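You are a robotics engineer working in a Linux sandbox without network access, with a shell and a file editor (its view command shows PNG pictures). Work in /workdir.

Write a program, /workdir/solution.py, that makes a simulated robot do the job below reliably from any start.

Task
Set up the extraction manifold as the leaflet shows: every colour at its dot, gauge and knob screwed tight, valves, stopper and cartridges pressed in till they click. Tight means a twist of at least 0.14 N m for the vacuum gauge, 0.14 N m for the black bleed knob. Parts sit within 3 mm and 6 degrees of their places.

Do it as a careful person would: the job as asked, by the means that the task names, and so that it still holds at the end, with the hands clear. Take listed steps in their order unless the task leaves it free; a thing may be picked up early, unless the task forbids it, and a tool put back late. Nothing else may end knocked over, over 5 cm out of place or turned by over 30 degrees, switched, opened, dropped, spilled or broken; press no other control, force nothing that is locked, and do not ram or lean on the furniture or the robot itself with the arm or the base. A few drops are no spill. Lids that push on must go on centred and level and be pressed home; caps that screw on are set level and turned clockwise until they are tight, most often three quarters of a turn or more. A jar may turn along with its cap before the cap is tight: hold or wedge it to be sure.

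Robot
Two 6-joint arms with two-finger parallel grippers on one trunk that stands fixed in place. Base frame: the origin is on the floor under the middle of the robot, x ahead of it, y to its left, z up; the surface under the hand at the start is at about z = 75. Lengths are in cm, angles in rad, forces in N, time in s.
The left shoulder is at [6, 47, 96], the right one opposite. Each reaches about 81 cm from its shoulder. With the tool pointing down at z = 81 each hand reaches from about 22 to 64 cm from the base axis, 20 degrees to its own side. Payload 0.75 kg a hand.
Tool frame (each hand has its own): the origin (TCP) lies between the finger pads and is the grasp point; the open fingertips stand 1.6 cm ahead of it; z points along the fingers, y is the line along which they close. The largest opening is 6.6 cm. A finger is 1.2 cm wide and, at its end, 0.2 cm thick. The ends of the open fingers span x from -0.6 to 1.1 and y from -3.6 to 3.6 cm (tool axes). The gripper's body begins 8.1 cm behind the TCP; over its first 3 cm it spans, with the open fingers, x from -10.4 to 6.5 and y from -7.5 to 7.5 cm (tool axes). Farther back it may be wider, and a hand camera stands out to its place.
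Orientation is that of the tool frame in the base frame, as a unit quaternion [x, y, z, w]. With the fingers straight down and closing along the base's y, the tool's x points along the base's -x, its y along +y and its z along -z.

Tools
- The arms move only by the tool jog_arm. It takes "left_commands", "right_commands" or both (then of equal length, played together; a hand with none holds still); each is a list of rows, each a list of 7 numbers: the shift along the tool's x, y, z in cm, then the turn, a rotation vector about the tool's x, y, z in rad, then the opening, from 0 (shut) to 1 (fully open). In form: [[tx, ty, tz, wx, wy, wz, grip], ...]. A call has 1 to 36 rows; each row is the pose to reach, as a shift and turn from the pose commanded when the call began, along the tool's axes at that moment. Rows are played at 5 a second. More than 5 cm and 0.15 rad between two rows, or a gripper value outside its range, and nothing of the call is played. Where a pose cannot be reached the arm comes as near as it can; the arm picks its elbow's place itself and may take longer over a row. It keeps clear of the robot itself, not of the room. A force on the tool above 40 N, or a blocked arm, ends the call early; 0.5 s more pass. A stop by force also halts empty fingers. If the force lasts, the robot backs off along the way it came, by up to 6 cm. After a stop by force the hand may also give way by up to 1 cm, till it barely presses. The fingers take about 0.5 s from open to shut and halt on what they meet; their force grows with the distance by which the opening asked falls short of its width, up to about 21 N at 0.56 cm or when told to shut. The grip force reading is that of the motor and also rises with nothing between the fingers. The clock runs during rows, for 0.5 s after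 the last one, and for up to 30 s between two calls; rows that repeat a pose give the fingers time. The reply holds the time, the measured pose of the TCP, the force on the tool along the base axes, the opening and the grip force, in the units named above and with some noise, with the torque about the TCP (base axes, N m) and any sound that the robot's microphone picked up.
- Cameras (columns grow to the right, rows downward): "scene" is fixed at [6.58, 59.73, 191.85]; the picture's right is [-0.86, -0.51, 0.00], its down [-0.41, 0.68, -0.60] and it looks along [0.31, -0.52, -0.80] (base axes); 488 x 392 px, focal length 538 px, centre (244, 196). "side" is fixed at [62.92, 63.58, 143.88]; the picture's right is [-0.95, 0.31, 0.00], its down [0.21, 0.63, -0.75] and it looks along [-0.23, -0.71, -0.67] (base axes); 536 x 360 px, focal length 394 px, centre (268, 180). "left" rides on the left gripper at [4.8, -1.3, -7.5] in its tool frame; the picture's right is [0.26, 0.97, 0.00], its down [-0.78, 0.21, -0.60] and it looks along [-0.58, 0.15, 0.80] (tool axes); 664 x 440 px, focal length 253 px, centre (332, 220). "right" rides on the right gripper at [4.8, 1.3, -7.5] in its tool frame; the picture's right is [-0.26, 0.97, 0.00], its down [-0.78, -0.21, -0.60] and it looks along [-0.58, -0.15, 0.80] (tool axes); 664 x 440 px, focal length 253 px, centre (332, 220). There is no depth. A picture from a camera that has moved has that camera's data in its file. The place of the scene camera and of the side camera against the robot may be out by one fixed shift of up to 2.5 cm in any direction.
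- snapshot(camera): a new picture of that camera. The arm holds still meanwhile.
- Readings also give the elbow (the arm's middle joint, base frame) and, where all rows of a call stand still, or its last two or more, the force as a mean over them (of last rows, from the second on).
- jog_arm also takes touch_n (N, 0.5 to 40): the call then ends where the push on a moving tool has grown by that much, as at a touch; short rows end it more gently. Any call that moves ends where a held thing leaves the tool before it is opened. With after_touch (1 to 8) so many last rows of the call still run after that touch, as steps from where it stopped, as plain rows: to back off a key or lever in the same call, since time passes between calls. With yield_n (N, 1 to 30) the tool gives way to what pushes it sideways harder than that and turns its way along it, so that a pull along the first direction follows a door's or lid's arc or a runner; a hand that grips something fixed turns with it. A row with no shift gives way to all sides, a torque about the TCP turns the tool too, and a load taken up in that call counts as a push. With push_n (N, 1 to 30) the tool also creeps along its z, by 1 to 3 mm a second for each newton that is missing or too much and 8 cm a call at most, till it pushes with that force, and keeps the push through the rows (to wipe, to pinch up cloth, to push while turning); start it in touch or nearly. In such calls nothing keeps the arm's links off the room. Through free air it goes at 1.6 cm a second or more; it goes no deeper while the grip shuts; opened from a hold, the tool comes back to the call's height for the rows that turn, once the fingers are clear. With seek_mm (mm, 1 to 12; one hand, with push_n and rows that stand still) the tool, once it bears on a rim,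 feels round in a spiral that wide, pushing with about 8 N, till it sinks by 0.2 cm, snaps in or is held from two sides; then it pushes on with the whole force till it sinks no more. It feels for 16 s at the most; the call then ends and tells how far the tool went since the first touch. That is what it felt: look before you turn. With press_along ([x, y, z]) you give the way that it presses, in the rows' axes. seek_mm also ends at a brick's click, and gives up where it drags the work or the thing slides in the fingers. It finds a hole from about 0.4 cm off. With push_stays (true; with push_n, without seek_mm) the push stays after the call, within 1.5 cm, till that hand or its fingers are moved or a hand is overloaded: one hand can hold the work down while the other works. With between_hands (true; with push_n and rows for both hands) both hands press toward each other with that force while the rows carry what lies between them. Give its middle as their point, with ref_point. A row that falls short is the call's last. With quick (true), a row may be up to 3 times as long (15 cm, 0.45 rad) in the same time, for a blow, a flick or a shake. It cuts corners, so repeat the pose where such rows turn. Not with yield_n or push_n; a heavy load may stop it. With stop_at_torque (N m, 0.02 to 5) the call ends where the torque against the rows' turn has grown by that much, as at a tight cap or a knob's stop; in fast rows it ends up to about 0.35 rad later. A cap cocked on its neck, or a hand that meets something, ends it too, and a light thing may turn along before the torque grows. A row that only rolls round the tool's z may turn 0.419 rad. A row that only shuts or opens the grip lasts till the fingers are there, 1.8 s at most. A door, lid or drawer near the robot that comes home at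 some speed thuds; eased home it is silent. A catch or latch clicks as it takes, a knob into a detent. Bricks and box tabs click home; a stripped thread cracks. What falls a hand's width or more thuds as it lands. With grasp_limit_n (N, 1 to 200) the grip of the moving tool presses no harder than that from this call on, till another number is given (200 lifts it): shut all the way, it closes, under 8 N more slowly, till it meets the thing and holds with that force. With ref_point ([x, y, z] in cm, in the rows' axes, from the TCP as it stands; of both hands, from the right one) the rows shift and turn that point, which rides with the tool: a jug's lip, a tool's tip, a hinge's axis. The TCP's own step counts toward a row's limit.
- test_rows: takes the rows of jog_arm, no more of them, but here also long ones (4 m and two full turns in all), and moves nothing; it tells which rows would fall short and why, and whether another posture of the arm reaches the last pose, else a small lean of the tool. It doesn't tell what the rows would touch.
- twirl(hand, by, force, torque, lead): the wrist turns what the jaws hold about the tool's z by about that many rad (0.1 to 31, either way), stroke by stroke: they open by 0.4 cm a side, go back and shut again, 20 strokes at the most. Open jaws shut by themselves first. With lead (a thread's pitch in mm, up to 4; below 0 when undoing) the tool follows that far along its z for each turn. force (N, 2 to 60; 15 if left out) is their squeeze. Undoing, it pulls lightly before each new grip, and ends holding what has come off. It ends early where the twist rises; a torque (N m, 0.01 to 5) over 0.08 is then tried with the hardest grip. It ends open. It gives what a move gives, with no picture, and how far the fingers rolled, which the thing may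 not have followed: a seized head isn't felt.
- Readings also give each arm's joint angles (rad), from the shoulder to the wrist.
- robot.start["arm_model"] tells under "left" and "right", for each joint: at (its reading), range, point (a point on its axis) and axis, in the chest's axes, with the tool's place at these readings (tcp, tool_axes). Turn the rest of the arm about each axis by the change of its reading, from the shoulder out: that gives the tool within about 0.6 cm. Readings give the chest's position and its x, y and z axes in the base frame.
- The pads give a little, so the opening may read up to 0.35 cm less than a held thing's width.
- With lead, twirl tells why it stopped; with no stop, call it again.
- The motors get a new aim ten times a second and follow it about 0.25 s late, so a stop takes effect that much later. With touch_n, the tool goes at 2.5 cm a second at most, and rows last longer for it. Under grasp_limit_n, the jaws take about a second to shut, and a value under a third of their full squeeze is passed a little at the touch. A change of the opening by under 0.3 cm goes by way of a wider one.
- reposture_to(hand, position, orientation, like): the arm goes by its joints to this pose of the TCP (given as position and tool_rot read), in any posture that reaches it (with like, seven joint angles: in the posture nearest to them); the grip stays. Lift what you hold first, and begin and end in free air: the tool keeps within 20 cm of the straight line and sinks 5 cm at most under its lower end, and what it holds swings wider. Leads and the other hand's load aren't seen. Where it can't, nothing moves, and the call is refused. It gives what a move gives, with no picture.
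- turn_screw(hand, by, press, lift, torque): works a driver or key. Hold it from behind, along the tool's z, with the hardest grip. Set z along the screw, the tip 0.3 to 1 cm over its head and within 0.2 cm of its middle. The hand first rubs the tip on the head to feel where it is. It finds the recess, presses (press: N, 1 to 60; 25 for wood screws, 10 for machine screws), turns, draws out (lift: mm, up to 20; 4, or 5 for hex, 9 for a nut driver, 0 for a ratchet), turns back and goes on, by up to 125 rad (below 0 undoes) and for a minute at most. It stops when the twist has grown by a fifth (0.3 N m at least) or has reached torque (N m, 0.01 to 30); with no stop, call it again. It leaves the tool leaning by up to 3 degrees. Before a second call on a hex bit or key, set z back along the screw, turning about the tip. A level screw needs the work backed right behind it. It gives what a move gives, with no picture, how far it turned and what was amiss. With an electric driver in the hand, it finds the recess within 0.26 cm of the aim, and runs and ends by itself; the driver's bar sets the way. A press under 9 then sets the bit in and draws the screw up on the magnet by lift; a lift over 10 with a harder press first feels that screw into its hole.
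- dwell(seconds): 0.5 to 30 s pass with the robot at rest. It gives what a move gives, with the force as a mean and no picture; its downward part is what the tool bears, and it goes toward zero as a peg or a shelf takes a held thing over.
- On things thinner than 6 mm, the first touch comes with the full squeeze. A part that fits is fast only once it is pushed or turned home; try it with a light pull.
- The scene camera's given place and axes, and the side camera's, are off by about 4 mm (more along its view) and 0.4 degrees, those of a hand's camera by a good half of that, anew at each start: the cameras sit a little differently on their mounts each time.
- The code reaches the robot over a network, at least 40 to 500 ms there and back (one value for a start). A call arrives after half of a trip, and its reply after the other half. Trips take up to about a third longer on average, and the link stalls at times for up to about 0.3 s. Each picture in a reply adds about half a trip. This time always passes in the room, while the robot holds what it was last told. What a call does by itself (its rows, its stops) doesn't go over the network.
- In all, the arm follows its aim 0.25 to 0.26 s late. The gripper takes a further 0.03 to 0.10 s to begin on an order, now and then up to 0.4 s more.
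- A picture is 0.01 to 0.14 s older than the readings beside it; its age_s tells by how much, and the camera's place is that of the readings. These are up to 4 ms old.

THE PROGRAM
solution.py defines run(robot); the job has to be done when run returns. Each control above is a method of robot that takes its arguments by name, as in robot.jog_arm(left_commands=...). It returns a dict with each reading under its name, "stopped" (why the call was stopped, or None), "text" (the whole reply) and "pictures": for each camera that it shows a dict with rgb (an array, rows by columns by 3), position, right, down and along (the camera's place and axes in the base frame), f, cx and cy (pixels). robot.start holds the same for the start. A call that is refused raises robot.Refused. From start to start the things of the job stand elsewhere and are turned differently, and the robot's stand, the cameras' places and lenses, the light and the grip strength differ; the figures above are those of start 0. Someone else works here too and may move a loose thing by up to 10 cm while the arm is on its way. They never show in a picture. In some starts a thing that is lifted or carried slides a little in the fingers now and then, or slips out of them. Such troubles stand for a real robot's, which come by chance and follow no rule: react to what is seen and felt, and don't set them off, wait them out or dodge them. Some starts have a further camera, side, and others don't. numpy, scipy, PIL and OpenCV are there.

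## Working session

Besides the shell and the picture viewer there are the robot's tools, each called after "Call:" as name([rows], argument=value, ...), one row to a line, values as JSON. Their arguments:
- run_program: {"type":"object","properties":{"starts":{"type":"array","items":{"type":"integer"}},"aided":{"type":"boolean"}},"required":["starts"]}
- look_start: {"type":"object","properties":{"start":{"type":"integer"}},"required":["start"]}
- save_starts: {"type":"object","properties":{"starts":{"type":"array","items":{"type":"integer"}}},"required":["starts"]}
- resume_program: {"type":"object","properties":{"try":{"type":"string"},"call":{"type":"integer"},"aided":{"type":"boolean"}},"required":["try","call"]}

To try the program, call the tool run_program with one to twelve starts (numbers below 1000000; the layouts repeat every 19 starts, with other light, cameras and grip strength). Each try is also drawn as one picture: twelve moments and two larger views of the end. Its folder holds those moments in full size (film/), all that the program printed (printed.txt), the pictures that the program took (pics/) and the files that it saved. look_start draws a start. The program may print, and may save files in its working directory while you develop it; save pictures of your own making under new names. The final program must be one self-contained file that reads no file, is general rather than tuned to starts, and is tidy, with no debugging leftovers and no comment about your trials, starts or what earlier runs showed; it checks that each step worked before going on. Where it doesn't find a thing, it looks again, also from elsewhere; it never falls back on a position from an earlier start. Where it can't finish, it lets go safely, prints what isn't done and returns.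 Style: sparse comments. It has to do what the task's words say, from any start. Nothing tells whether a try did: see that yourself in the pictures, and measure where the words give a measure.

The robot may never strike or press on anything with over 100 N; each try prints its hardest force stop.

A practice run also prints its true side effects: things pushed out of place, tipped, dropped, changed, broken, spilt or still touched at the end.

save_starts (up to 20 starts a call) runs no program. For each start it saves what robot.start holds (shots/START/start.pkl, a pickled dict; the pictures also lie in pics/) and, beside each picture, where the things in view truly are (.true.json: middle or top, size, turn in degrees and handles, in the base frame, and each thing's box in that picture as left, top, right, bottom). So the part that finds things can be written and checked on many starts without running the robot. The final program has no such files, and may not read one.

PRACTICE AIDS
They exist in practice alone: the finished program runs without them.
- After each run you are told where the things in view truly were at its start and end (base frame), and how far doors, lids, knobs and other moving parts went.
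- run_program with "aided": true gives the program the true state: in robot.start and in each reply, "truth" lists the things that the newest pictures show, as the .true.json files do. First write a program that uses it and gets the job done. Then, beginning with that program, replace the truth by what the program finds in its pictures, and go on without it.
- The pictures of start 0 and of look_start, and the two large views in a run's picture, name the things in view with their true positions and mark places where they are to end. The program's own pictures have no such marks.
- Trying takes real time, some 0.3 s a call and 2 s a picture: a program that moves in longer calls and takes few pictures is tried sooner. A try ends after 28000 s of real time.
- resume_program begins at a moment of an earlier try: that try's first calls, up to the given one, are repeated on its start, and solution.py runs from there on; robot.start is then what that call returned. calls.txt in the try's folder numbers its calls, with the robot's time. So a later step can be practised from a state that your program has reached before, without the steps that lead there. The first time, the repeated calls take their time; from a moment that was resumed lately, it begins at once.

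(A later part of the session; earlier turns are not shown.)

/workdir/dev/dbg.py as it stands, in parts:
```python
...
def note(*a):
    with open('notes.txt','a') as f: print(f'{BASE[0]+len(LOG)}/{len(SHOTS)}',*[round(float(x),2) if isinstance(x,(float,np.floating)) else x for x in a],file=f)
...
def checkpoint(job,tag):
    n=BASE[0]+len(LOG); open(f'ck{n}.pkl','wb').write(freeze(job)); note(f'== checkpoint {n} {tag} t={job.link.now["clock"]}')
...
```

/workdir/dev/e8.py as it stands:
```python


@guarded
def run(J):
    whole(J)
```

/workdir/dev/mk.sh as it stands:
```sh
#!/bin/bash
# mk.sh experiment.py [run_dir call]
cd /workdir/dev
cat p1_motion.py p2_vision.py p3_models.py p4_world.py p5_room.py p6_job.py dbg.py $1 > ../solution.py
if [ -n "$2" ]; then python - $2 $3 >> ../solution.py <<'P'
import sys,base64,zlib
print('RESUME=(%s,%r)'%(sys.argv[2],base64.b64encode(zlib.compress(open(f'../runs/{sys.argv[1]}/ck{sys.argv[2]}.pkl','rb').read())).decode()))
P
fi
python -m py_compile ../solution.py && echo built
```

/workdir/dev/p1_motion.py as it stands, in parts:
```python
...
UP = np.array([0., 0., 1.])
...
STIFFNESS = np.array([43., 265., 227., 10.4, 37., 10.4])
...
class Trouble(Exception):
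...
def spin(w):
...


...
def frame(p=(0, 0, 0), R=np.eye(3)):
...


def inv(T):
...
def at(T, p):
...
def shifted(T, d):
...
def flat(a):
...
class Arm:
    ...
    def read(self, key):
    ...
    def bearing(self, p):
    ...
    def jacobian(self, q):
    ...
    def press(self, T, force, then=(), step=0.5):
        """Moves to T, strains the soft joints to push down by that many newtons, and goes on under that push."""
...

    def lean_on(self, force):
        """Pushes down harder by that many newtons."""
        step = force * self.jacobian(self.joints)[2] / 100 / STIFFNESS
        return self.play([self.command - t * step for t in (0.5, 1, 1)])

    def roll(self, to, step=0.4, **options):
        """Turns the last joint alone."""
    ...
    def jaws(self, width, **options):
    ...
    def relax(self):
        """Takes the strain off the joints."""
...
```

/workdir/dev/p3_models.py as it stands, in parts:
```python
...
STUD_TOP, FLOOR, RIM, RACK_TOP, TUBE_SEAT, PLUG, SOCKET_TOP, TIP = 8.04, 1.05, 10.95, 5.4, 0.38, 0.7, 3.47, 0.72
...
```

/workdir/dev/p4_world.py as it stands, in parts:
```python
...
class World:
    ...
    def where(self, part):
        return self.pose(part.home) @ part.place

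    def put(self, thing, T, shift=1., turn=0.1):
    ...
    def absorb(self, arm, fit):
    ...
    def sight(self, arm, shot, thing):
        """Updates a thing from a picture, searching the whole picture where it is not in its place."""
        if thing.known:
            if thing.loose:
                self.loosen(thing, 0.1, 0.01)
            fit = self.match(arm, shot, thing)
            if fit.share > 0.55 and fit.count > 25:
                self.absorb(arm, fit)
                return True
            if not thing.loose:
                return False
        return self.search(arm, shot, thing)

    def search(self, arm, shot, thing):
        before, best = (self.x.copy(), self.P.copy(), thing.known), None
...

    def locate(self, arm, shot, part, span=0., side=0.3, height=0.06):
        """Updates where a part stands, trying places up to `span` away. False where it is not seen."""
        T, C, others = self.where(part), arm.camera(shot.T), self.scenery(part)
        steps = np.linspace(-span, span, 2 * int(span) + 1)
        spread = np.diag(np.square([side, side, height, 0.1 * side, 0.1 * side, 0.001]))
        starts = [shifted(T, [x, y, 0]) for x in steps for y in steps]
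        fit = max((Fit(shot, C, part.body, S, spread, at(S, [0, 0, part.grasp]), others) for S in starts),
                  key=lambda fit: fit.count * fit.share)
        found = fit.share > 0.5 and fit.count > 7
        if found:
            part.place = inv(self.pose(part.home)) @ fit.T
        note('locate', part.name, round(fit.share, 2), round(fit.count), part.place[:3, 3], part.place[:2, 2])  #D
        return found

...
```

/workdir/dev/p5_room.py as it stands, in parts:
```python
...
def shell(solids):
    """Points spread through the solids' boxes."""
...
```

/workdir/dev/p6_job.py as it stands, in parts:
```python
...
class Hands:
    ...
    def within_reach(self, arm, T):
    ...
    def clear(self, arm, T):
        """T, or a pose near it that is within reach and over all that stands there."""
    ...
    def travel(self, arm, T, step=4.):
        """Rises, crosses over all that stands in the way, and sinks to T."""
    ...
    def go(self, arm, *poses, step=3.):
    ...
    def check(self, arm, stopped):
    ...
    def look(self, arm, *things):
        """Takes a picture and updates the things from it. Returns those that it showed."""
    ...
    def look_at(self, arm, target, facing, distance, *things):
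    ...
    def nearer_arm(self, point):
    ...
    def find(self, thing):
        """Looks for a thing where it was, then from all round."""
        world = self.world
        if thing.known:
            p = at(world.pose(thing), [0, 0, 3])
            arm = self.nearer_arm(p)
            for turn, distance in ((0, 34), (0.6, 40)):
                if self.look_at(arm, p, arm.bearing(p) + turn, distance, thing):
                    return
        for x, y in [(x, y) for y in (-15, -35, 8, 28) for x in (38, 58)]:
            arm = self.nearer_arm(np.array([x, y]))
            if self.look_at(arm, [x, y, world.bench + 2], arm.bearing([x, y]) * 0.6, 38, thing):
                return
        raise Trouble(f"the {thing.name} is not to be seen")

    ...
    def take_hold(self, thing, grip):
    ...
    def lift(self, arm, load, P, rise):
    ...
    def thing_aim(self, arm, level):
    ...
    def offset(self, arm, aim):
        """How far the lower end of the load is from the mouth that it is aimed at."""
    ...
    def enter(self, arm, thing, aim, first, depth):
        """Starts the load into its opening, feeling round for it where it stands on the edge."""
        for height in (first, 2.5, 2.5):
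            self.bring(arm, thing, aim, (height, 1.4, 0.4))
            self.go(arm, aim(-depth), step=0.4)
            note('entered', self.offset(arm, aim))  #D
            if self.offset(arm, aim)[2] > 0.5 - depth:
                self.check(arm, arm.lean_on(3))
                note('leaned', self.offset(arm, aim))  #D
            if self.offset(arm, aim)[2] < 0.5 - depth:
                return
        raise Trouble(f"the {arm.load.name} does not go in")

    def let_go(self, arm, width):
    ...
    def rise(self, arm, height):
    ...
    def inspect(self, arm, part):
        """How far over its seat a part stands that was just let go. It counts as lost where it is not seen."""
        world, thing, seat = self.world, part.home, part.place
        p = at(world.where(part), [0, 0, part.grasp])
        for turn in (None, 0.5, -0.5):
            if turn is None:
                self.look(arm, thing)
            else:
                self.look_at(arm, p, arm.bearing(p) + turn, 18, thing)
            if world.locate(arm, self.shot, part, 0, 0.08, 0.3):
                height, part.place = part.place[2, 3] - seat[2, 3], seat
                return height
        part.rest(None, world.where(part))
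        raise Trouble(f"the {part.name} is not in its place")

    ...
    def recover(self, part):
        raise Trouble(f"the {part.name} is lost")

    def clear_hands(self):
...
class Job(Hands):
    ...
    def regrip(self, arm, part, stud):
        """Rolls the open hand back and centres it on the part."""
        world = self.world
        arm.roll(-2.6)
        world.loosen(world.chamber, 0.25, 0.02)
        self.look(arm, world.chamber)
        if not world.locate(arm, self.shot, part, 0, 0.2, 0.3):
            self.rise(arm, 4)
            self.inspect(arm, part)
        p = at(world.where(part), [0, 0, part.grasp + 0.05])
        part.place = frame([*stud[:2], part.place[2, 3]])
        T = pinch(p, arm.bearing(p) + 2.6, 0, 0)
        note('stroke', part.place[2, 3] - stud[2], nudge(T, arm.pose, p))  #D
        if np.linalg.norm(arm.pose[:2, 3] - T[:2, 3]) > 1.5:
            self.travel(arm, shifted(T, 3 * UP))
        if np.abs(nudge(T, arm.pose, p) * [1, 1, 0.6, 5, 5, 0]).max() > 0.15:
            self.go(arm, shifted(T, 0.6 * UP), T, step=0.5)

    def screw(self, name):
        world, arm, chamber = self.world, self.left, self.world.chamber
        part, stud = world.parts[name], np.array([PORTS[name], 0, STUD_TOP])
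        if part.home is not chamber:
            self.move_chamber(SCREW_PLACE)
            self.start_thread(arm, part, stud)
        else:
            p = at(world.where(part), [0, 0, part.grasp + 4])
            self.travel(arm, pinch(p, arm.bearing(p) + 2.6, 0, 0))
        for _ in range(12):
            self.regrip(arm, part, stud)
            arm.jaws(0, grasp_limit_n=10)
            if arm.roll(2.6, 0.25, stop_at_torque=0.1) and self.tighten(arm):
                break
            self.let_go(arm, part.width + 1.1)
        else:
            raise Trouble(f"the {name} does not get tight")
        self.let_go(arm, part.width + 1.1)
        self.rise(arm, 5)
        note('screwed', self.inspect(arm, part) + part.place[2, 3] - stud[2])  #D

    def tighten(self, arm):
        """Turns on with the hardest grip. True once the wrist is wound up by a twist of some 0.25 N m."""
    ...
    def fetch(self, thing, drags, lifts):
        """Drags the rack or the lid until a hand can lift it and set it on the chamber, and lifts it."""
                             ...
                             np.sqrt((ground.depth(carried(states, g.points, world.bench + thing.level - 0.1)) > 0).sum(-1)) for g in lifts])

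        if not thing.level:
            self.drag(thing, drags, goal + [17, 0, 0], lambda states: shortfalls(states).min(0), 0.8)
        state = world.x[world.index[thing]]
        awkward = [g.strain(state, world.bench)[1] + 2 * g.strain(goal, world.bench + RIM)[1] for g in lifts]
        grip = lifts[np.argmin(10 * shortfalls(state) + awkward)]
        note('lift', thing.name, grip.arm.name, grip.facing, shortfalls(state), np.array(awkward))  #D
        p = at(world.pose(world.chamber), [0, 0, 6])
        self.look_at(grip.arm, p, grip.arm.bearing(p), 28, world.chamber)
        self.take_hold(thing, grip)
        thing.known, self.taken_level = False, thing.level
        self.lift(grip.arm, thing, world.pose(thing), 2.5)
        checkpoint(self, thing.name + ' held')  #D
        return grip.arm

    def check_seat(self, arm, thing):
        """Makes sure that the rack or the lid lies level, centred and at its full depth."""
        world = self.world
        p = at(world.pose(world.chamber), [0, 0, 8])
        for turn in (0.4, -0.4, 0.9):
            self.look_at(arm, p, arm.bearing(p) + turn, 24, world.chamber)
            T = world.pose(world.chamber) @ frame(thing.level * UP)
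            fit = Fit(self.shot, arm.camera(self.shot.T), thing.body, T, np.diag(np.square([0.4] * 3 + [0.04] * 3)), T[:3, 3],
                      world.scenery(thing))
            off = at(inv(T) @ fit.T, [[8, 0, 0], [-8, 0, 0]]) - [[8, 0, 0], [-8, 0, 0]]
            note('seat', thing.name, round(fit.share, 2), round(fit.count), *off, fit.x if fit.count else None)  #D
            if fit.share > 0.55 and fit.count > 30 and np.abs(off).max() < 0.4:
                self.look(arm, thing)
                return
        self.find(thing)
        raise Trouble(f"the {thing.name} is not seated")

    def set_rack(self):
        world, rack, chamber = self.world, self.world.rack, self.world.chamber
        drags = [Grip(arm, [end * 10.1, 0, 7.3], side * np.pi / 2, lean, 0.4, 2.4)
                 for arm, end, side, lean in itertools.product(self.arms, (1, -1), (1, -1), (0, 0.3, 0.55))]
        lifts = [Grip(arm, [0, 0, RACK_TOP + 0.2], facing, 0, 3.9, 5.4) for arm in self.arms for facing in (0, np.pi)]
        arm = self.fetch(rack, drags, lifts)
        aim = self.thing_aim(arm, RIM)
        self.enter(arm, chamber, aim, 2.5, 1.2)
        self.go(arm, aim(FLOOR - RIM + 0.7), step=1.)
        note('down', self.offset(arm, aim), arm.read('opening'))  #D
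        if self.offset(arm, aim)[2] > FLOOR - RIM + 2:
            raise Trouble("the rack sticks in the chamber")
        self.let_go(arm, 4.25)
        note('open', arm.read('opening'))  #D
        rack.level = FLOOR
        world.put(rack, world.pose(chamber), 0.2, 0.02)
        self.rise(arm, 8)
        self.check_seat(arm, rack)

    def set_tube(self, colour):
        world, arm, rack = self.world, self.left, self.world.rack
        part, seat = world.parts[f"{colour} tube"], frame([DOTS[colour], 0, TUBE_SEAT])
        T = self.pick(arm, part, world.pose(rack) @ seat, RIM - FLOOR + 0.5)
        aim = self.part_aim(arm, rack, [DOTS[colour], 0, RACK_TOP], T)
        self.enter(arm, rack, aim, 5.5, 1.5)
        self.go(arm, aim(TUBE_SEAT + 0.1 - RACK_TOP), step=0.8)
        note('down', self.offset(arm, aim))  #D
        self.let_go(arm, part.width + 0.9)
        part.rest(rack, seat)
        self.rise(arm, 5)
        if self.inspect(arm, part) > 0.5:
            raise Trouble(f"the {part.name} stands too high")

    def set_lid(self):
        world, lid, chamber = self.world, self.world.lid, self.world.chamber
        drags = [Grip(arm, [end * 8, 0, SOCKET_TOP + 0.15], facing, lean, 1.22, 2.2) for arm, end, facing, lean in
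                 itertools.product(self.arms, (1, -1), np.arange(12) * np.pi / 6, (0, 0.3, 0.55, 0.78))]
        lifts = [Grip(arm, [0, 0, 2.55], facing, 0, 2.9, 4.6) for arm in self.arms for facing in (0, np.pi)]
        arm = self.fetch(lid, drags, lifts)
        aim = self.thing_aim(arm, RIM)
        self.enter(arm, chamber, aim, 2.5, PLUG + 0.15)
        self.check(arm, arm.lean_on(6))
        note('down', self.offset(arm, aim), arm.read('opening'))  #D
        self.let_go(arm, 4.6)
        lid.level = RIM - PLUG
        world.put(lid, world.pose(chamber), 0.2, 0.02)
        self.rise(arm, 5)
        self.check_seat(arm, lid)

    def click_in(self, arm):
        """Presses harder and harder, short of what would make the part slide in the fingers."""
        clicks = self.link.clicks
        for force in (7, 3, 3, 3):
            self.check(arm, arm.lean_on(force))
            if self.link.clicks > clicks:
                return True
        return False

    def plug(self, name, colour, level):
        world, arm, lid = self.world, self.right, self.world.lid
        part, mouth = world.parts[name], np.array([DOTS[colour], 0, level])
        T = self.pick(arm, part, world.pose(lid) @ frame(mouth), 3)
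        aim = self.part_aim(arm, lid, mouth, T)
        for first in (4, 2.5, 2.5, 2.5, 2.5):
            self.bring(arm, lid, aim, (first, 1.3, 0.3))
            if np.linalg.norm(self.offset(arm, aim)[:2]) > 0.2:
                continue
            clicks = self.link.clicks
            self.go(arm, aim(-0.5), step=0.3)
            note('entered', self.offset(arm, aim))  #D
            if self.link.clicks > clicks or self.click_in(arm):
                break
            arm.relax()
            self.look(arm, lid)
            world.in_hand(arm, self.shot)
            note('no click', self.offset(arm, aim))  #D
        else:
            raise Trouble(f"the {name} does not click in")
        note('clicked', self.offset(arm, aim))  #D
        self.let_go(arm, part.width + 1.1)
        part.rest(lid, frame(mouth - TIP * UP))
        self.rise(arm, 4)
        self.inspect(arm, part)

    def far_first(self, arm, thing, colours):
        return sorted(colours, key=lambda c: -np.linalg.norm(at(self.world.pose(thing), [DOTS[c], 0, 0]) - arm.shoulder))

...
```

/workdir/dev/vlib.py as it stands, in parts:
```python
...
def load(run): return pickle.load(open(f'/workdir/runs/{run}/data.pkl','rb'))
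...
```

View /workdir/tmp/m.png

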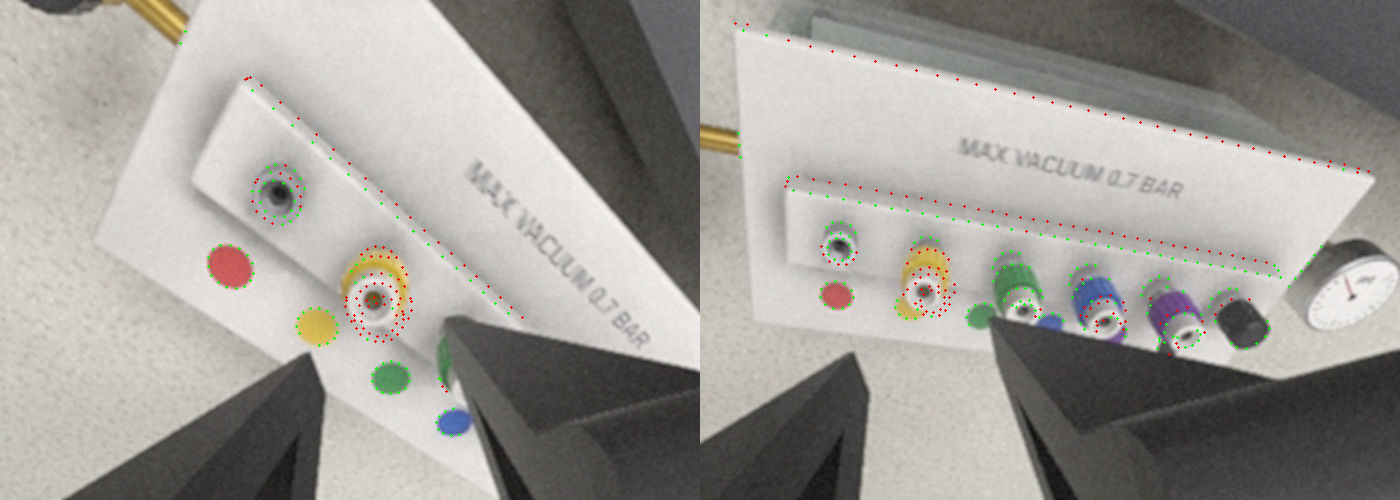

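```bash
cd /workdir/dev; cat > t17.py <<'E'
import pickle,sys,numpy as np
np.set_printoptions(linewidth=200,suppress=True,precision=2)
L=pickle.load(open(f'../runs/{sys.argv[1]}/data.pkl','rb'))['log']
for a,b in eval(sys.argv[2]):
    r0=L[a-1]['r']
    for k in range(a+1,b+1):
        r=L[k-1]['r']
        print(k,np.array(L[k-1]['o']['right_commands'][-1][:3]),'dq',np.round(1000*(np.delete(r['right_joint angles'],2)-np.delete(r0['right_joint angles'],2))).astype(int),'dp',np.subtract(r['right_position'],r0['right_position']),'F',r['right_force'],'snap' in r['text'])
    print()
E
python t17.py 024_start103 "[(493,497),(513,519),(535,540),(556,562),(582,588),(604,608)]"
```

```text
494 [-0.02  0.02  0.53] dq [  0   1   7  -2 -13   0] dp [ 0.05  0.02 -0.28] F [0.7, 1.6, 7.0] False
495 [0.33 0.1  1.04] dq [ -2   1  28   0 -35   0] dp [ 0.04 -0.02 -0.89] F [1.8, 5.8, 10.1] True
496 [-0.31 -0.02 -1.25] dq [ -2   1  28   0 -34   0] dp [ 0.02 -0.03 -0.89] F [-3.2, -9.4, -3.3] False
497 [0 0 0] dq [ -2   1  28   0 -34   0] dp [ 0.02 -0.02 -0.88] F [-2.0, -6.4, -2.1] False

514 [0.33 0.22 1.1 ] dq [  0   6  18   0 -20   2] dp [-0.04 -0.09 -0.72] F [0.8, 1.2, 10.4] False
515 [0.79 0.06 0.9 ] dq [  2   9  18  -3 -21  11] dp [-0.04 -0.1  -0.89] F [1.8, 4.2, 13.9] False
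516 [0.33 0.03 0.39] dq [  2  11  19  -3 -20  11] dp [-0.06 -0.2  -1.01] F [1.8, 5.9, 16.7] False
517 [0.33 0.03 0.39] dq [  2  16  25  -3 -21  11] dp [-0.15 -0.36 -1.49] F [2.1, 4.8, 14.2] True
518 [-1.17 -0.04 -1.95] dq [  2  16  25  -3 -21  11] dp [-0.16 -0.36 -1.49] F [0.1, -0.7, 1.8] False
519 [0 0 0] dq [  2  16  25  -3 -21  11] dp [-0.18 -0.36 -1.5 ] F [-0.1, -2.1, 0.4] False

536 [ 0.02 -0.28  0.96] dq [  0   3   9  -2 -14   0] dp [ 0.06 -0.02 -0.44] F [-1.7, -3.6, 8.3] False
537 [0.35 0.1  0.88] dq [  0   7  11  -2 -15   0] dp [ 0.06 -0.03 -0.63] F [0.9, 3.9, 15.2] False
538 [0.15 0.04 0.38] dq [ -2  14  13   0 -19  -5] dp [ 0.04 -0.04 -1.03] F [1.1, 5.5, 14.8] True
539 [-0.37  0.06 -1.52] dq [ -2  14  13   0 -19  -3] dp [ 0.03 -0.03 -1.03] F [4.5, 9.2, 8.7] False
540 [0 0 0] dq [ -2  14  13   0 -19  -5] dp [ 0.02 -0.03 -1.03] F [0.5, 0.2, -0.8] False

557 [0.07 0.43 0.75] dq [  0   3  10   6 -14   4] dp [-0.08  0.03 -0.36] F [2.1, 2.5, 9.5] False
558 [0.49 0.04 0.78] dq [  0   3  15   6 -22  -2] dp [-0.09  0.01 -0.54] F [1.7, 1.3, 13.5] False
559 [0.21 0.02 0.34] dq [  0   3  19   6 -26   0] dp [-0.09 -0.01 -0.62] F [2.3, 0.8, 14.4] False
560 [0.21 0.02 0.33] dq [  0   7  26   6 -28   0] dp [-0.21 -0.2  -0.98] F [4.1, 5.2, 15.2] True
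561 [-0.59 -0.14 -1.56] dq [  0   7  26   6 -28   2] dp [-0.22 -0.21 -0.99] F [4.0, 9.1, 6.1] False
562 [0 0 0] dq [  0   7  28   7 -28   2] dp [-0.24 -0.2  -0.99] F [0.2, 2.9, 1.3] False

583 [ 0.01 -0.17  0.71] dq [ -2   2   9   5 -17   7] dp [ 0.06  0.03 -0.34] F [0.2, 0.7, 11.6] False
584 [0.37 0.08 0.73] dq [ -3   3  16   7 -28  11] dp [ 0.03  0.02 -0.55] F [0.4, -0.1, 14.3] False
585 [0.16 0.03 0.31] dq [ -5   5  19  12 -33   7] dp [ 0.03  0.01 -0.77] F [2.5, 5.1, 13.3] False
586 [0.16 0.03 0.31] dq [ -5   9  19  12 -33   6] dp [ 0.   -0.02 -0.91] F [3.7, 5.1, 17.6] True
587 [-0.61 -0.02 -1.57] dq [ -5   9  21  12 -33   7] dp [-0.01 -0.02 -0.91] F [0.9, -0.2, 1.1] False
588 [0 0 0] dq [ -5   9  21  12 -33   7] dp [-0.01 -0.02 -0.91] F [-0.6, -1.6, 0.0] False

605 [0.27 0.37 1.69] dq [  3   2  37  -6 -44   0] dp [-0.03  0.15 -1.14] F [3.2, 7.7, 10.3] False
606 [0.43 0.08 1.06] dq [  3   2  51  -6 -49   0] dp [-0.11  0.   -1.55] F [-1.2, -5.1, 9.2] True
607 [-0.25 -0.09 -1.44] dq [  5   2  51  -6 -47   0] dp [-0.12  0.   -1.55] F [2.8, 4.9, 6.8] False
608 [0 0 0] dq [  5   2  51  -7 -47   0] dp [-0.12  0.   -1.53] F [-1.4, -4.4, -1.0] False
```

```bash
cd /workdir/dev; python - <<'E'
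def sub(f,a,b,n=1):
    s=open(f).read(); assert s.count(a)>=1,(f,a); open(f,'w').write(s.replace(a,b) if n==0 else s.replace(a,b,n))
# motion
sub('p1_motion.py','''    def lean_on(self, force):
        """Pushes down harder by that many newtons."""
        step = force * self.jacobian(self.joints)[2] / 100 / STIFFNESS
''','''    def lean_on(self, force, sink=0.):
        """Pushes down harder by that many newtons, and lets the hand follow by `sink`."""
        J = self.jacobian(self.joints)
        step = force * J[2] / 100 / STIFFNESS + sink * np.linalg.pinv(J)[:, 2]
''')
# world
sub('p4_world.py','''        return self.pose(part.home) @ part.place
''','''        return part.place if part.home is None else self.pose(part.home) @ part.place

    def joined(self, thing):
        """The things that move with this one, uppermost first."""
        stack = [t for t in (self.lid, self.rack) if t.level and t.known] + [self.chamber]
        return stack if thing in stack else [thing]
''')
sub('p4_world.py','''        self.absorb(arm, fit)
        return True

    def in_hand''','''        self.absorb(arm, fit)
        for other in self.joined(thing):
            if other is not thing and np.abs(at(inv(self.pose(other)) @ self.pose(thing), [8, 0, 0])[:2] - [8, 0]).max() > 1:
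                self.put(other, self.pose(thing), 0.3, 0.03)
        return True

    def in_hand''')
sub('p4_world.py','''    def locate(self, arm, shot, part, span=0., side=0.3, height=0.06):''','''    def locate(self, arm, shot, part, span=0., side=0.3, height=0.06, tilt=0.02):''')
sub('p4_world.py','''[side, side, height, 0.1 * side, 0.1 * side, 0.001]''','''[side, side, height, tilt, tilt, 0.001]''')
sub('p4_world.py','''spread, at(S, [0, 0, part.grasp]), others)''','''spread, S[:3, 3], others)''')
sub('p4_world.py','''            part.place = inv(self.pose(part.home)) @ fit.T
''','''            part.place = part.place @ inv(T) @ fit.T
''')
# job
f='p6_job.py'
sub(f,'''        world = self.world
        if thing.known:
            p = at(world.pose(thing), [0, 0, 3])
            arm = self.nearer_arm(p)
            for turn, distance in ((0, 34), (0.6, 40)):
                if self.look_at(arm, p, arm.bearing(p) + turn, distance, thing):
                    return
        for x, y in [(x, y) for y in (-15, -35, 8, 28) for x in (38, 58)]:
            arm = self.nearer_arm(np.array([x, y]))
            if self.look_at(arm, [x, y, world.bench + 2], arm.bearing([x, y]) * 0.6, 38, thing):''','''        world, group = self.world, self.world.joined(thing)
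        if thing.known:
            p = at(world.pose(thing), [0, 0, 3])
            arm = self.nearer_arm(p)
            for turn, distance in ((0, 34), (0.6, 40), (-0.6, 30)):
                if self.look_at(arm, p, arm.bearing(p) + turn, distance, *group):
                    return
        for x, y in [(x, y) for y in (-15, -35, 8, 28) for x in (38, 58)]:
            arm = self.nearer_arm(np.array([x, y]))
            if self.look_at(arm, [x, y, world.bench + 2], arm.bearing([x, y]) * 0.6, 38, *group):''')
sub(f,'''            if self.offset(arm, aim)[2] > 0.5 - depth:
                self.check(arm, arm.lean_on(3))
                note('leaned', self.offset(arm, aim))  #D
            if self.offset(arm, aim)[2] < 0.5 - depth:
                return
''','''            if self.offset(arm, aim)[2] > -0.6 * depth:
                ring = [shifted(aim(-depth), 0.35 * flat(a)) for a in np.arange(9) * np.pi / 4]
                self.check(arm, arm.press(aim(-depth), 1, ring + [aim(-depth)]))
                note('felt', self.offset(arm, aim))  #D
            if self.offset(arm, aim)[2] < -0.6 * depth:
                return
''')
sub(f,'''        """How far over its seat a part stands that was just let go. It counts as lost where it is not seen."""
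        world, thing, seat = self.world, part.home, part.place
''','''        """How far from its seat a part stands that was just let go. It counts as lost where it is not seen."""
        world, thing, seat = self.world, part.home, part.place
''')
sub(f,'''            if world.locate(arm, self.shot, part, 0, 0.08, 0.3):
                height, part.place = part.place[2, 3] - seat[2, 3], seat
                return height
''','''            if world.locate(arm, self.shot, part, 0, 0.08, 0.25, 0.05):
                note('inspect', at(part.place, [0, 0, part.grasp]) - at(seat, [0, 0, part.grasp]))  #D
                return at(part.place, [0, 0, part.grasp]) - at(seat, [0, 0, part.grasp])
''')
sub(f,'''        raise Trouble(f"the {part.name} is lost")
''','''        if not getattr(part, 'sought', 0):
            part.sought = 1
            p = np.r_[part.place[:2, 3], self.world.bench + 2]
            arm = self.nearer_arm(p)
            for turn, distance in ((0, 30), (0.8, 38), (-0.8, 38)):
                self.look_at(arm, p, arm.bearing(p) + turn, distance)
            note('lost', part.name, part.place[:3, 3], TRUTH.get(next((n for n in TRUTH if all(w in n for w in part.name.split())), '')))
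        raise Trouble(f"the {part.name} is lost")
''')
sub(f,'''        arm.roll(-2.6)
        world.loosen''','''        if arm.roll(-2.6, stop_at_torque=0.2):
            self.rise(arm, 4)
            arm.roll(-2.6)
        world.loosen''')
sub(f,'''            arm.jaws(0, grasp_limit_n=10)
            if arm.roll(2.6, 0.25, stop_at_torque=0.1) and self.tighten(arm):
                break
            self.let_go(arm, part.width + 1.1)
''','''            arm.jaws(0, grasp_limit_n=40 / part.width)
            if arm.roll(2.6, 0.25, stop_at_torque=0.08) and self.tighten(arm):
                break
            self.let_go(arm, part.width + 1.5)
''')
sub(f,'''        note('screwed', self.inspect(arm, part) + part.place[2, 3] - stud[2])  #D
''','''        self.inspect(arm, part)
        note('screwed', part.place[2, 3] - stud[2])  #D
        part.place = frame([*stud[:2], part.place[2, 3]])
''')
sub(f,'''        p = at(world.pose(world.chamber), [0, 0, 6])
        self.look_at(grip.arm, p, grip.arm.bearing(p), 28, world.chamber)
        self.take_hold(thing, grip)
        thing.known, self.taken_level = False, thing.level
        self.lift(grip.arm, thing, world.pose(thing), 2.5)
        checkpoint(self, thing.name + ' held')  #D
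        return grip.arm
''','''        arm, p = grip.arm, at(world.pose(world.chamber), [0, 0, 6])
        self.look_at(arm, p, arm.bearing(p), 28, world.chamber)
        self.take_hold(thing, grip)
        thing.known, self.taken_level = False, thing.level
        self.lift(arm, thing, world.pose(thing), 2.5)
        checkpoint(self, thing.name + ' held')  #D
        for aside in (11, 15, 8):
            self.travel(arm, self.clear(arm, shifted(self.thing_aim(arm, RIM)(1.5), [aside, 0, 0])))
            if self.look(arm, *world.joined(world.chamber)):
                break
        return arm
''')
sub(f,'''            off = at(inv(T) @ fit.T, [[8, 0, 0], [-8, 0, 0]]) - [[8, 0, 0], [-8, 0, 0]]
            note('seat', thing.name, round(fit.share, 2), round(fit.count), *off, fit.x if fit.count else None)  #D
            if fit.share > 0.55 and fit.count > 30 and np.abs(off).max() < 0.4:
                self.look(arm, thing)
                return
        self.find(thing)
        raise Trouble(f"the {thing.name} is not seated")
''','''            corners = np.array([[x, y, 0] for x in (-9, 9) for y in (-4, 4)])
            off = at(inv(T) @ fit.T, corners) - corners
            note('seat', thing.name, round(fit.share, 2), round(fit.count), np.abs(off).max(0), off[:, 2])  #D
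            if fit.share > 0.55 and fit.count > 30 and np.abs(off).max() < 0.5:
                self.look(arm, thing)
                return True
        return False

    def settled(self, thing, level):
        """Whether the rack or the lid, last let go over the chamber, has come to lie in its place."""
        world = self.world
        if np.linalg.norm((world.pose(thing) - world.pose(world.chamber))[:2, 3]) > 3:
            return False
        thing.level = level
        world.put(thing, world.pose(world.chamber), 0.2, 0.02)
        for _ in range(2):
            if self.check_seat(self.nearer_arm(world.pose(thing)[:3, 3]), thing):
                return True
            self.find(thing)
        return False

    def dip(self, arm, aim):
        """Starts the rack in with one corner first, and levels it along the walls."""
        world = self.world
        side = np.sign(at(inv(world.pose(world.chamber)), arm.shoulder)) * [1, 1, 0]
        corner = side * [10.5, 4.1, 0]

        def pose(roll, pitch, inward, depth):
            T = frame(corner - inward * side + (RIM - depth) * UP, spin([-side[1] * roll, side[0] * pitch, 0]))
            return world.pose(world.chamber) @ T @ frame(-corner) @ inv(arm.hold)

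        for _ in range(3):
            self.travel(arm, self.within_reach(arm, aim(3.5)), 2.)
            self.look(arm)
            world.in_hand(arm, self.shot)
            self.go(arm, pose(0.22, 0.08, 0.45, -0.9), pose(0.22, 0.08, 0.45, 0.85), pose(0.22, 0.08, -0.3, 0.9),
                    pose(0.22, 0, -0.3, 1.), pose(0.1, 0, -0.3, 1.1), pose(0, 0, -0.1, 1.3), aim(-1.5), step=0.4)
            self.look(arm)
            world.in_hand(arm, self.shot)
            note('dipped', self.offset(arm, aim), (arm.pose @ arm.hold)[:2, 2], arm.read('opening'))  #D
            if at(arm.pose @ arm.hold, shell(world.rack.body[:1]))[:, 2].max() < world.bench + RIM - 0.4:
                return
        raise Trouble("the rack does not go in")
''')
sub(f,'''        arm = self.fetch(rack, drags, lifts)
        aim = self.thing_aim(arm, RIM)
        self.enter(arm, chamber, aim, 2.5, 1.2)
        self.go(arm, aim(FLOOR - RIM + 0.7), step=1.)
        note('down', self.offset(arm, aim), arm.read('opening'))  #D
        if self.offset(arm, aim)[2] > FLOOR - RIM + 2:
            raise Trouble("the rack sticks in the chamber")
        self.let_go(arm, 4.25)
        note('open', arm.read('opening'))  #D
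        rack.level = FLOOR
        world.put(rack, world.pose(chamber), 0.2, 0.02)
        self.rise(arm, 8)
        self.check_seat(arm, rack)
''','''        if self.settled(rack, FLOOR):
            return
        arm = self.fetch(rack, drags, lifts)
        aim = self.thing_aim(arm, RIM)
        self.dip(arm, aim)
        # Any deeper, and the backs of the fingers wedge between the walls.
        self.go(arm, aim(FLOOR - RIM + 1.4), step=1.)
        note('down', self.offset(arm, aim), arm.read('opening'))  #D
        if self.offset(arm, aim)[2] > FLOOR - RIM + 2.6:
            raise Trouble("the rack sticks in the chamber")
        self.let_go(arm, 4.35)
        note('open', arm.read('opening'))  #D
        world.put(rack, world.pose(chamber))
        self.rise(arm, 8)
        if not self.settled(rack, FLOOR):
            raise Trouble("the rack is not seated")
''')
sub(f,"        if self.inspect(arm, part) > 0.5:\n","        if self.inspect(arm, part)[2] > 0.5:\n")
sub(f,'''        arm = self.fetch(lid, drags, lifts)
''','''        if self.settled(lid, RIM - PLUG):
            return
        arm = self.fetch(lid, drags, lifts)
''')
sub(f,'''        lid.level = RIM - PLUG
        world.put(lid, world.pose(chamber), 0.2, 0.02)
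        self.rise(arm, 5)
        self.check_seat(arm, lid)
''','''        world.put(lid, world.pose(chamber))
        self.rise(arm, 5)
        if not self.settled(lid, RIM - PLUG):
            raise Trouble("the lid is not seated")
''')
sub(f,'''        for force in (7, 3, 3, 3):
            self.check(arm, arm.lean_on(force))
''','''        for force, sink in ((6, 0.2), (2.5, 0.1), (3, 0), (3, 0)):
            self.check(arm, arm.lean_on(force, sink))
''')
sub(f,'''        note('clicked', self.offset(arm, aim))  #D
        self.let_go(arm, part.width + 1.1)
''','''        note('clicked', self.offset(arm, aim))  #D
        for _ in range(2):
            if np.linalg.norm(self.offset(arm, aim)[:2]) > 0.13:
                arm.relax()
                self.go(arm, aim(self.offset(arm, aim)[2]))
                note('straightened', self.offset(arm, aim))  #D
        self.let_go(arm, part.width + 1.1)
''')
E
./mk.sh e8.py
```

```text
built
```

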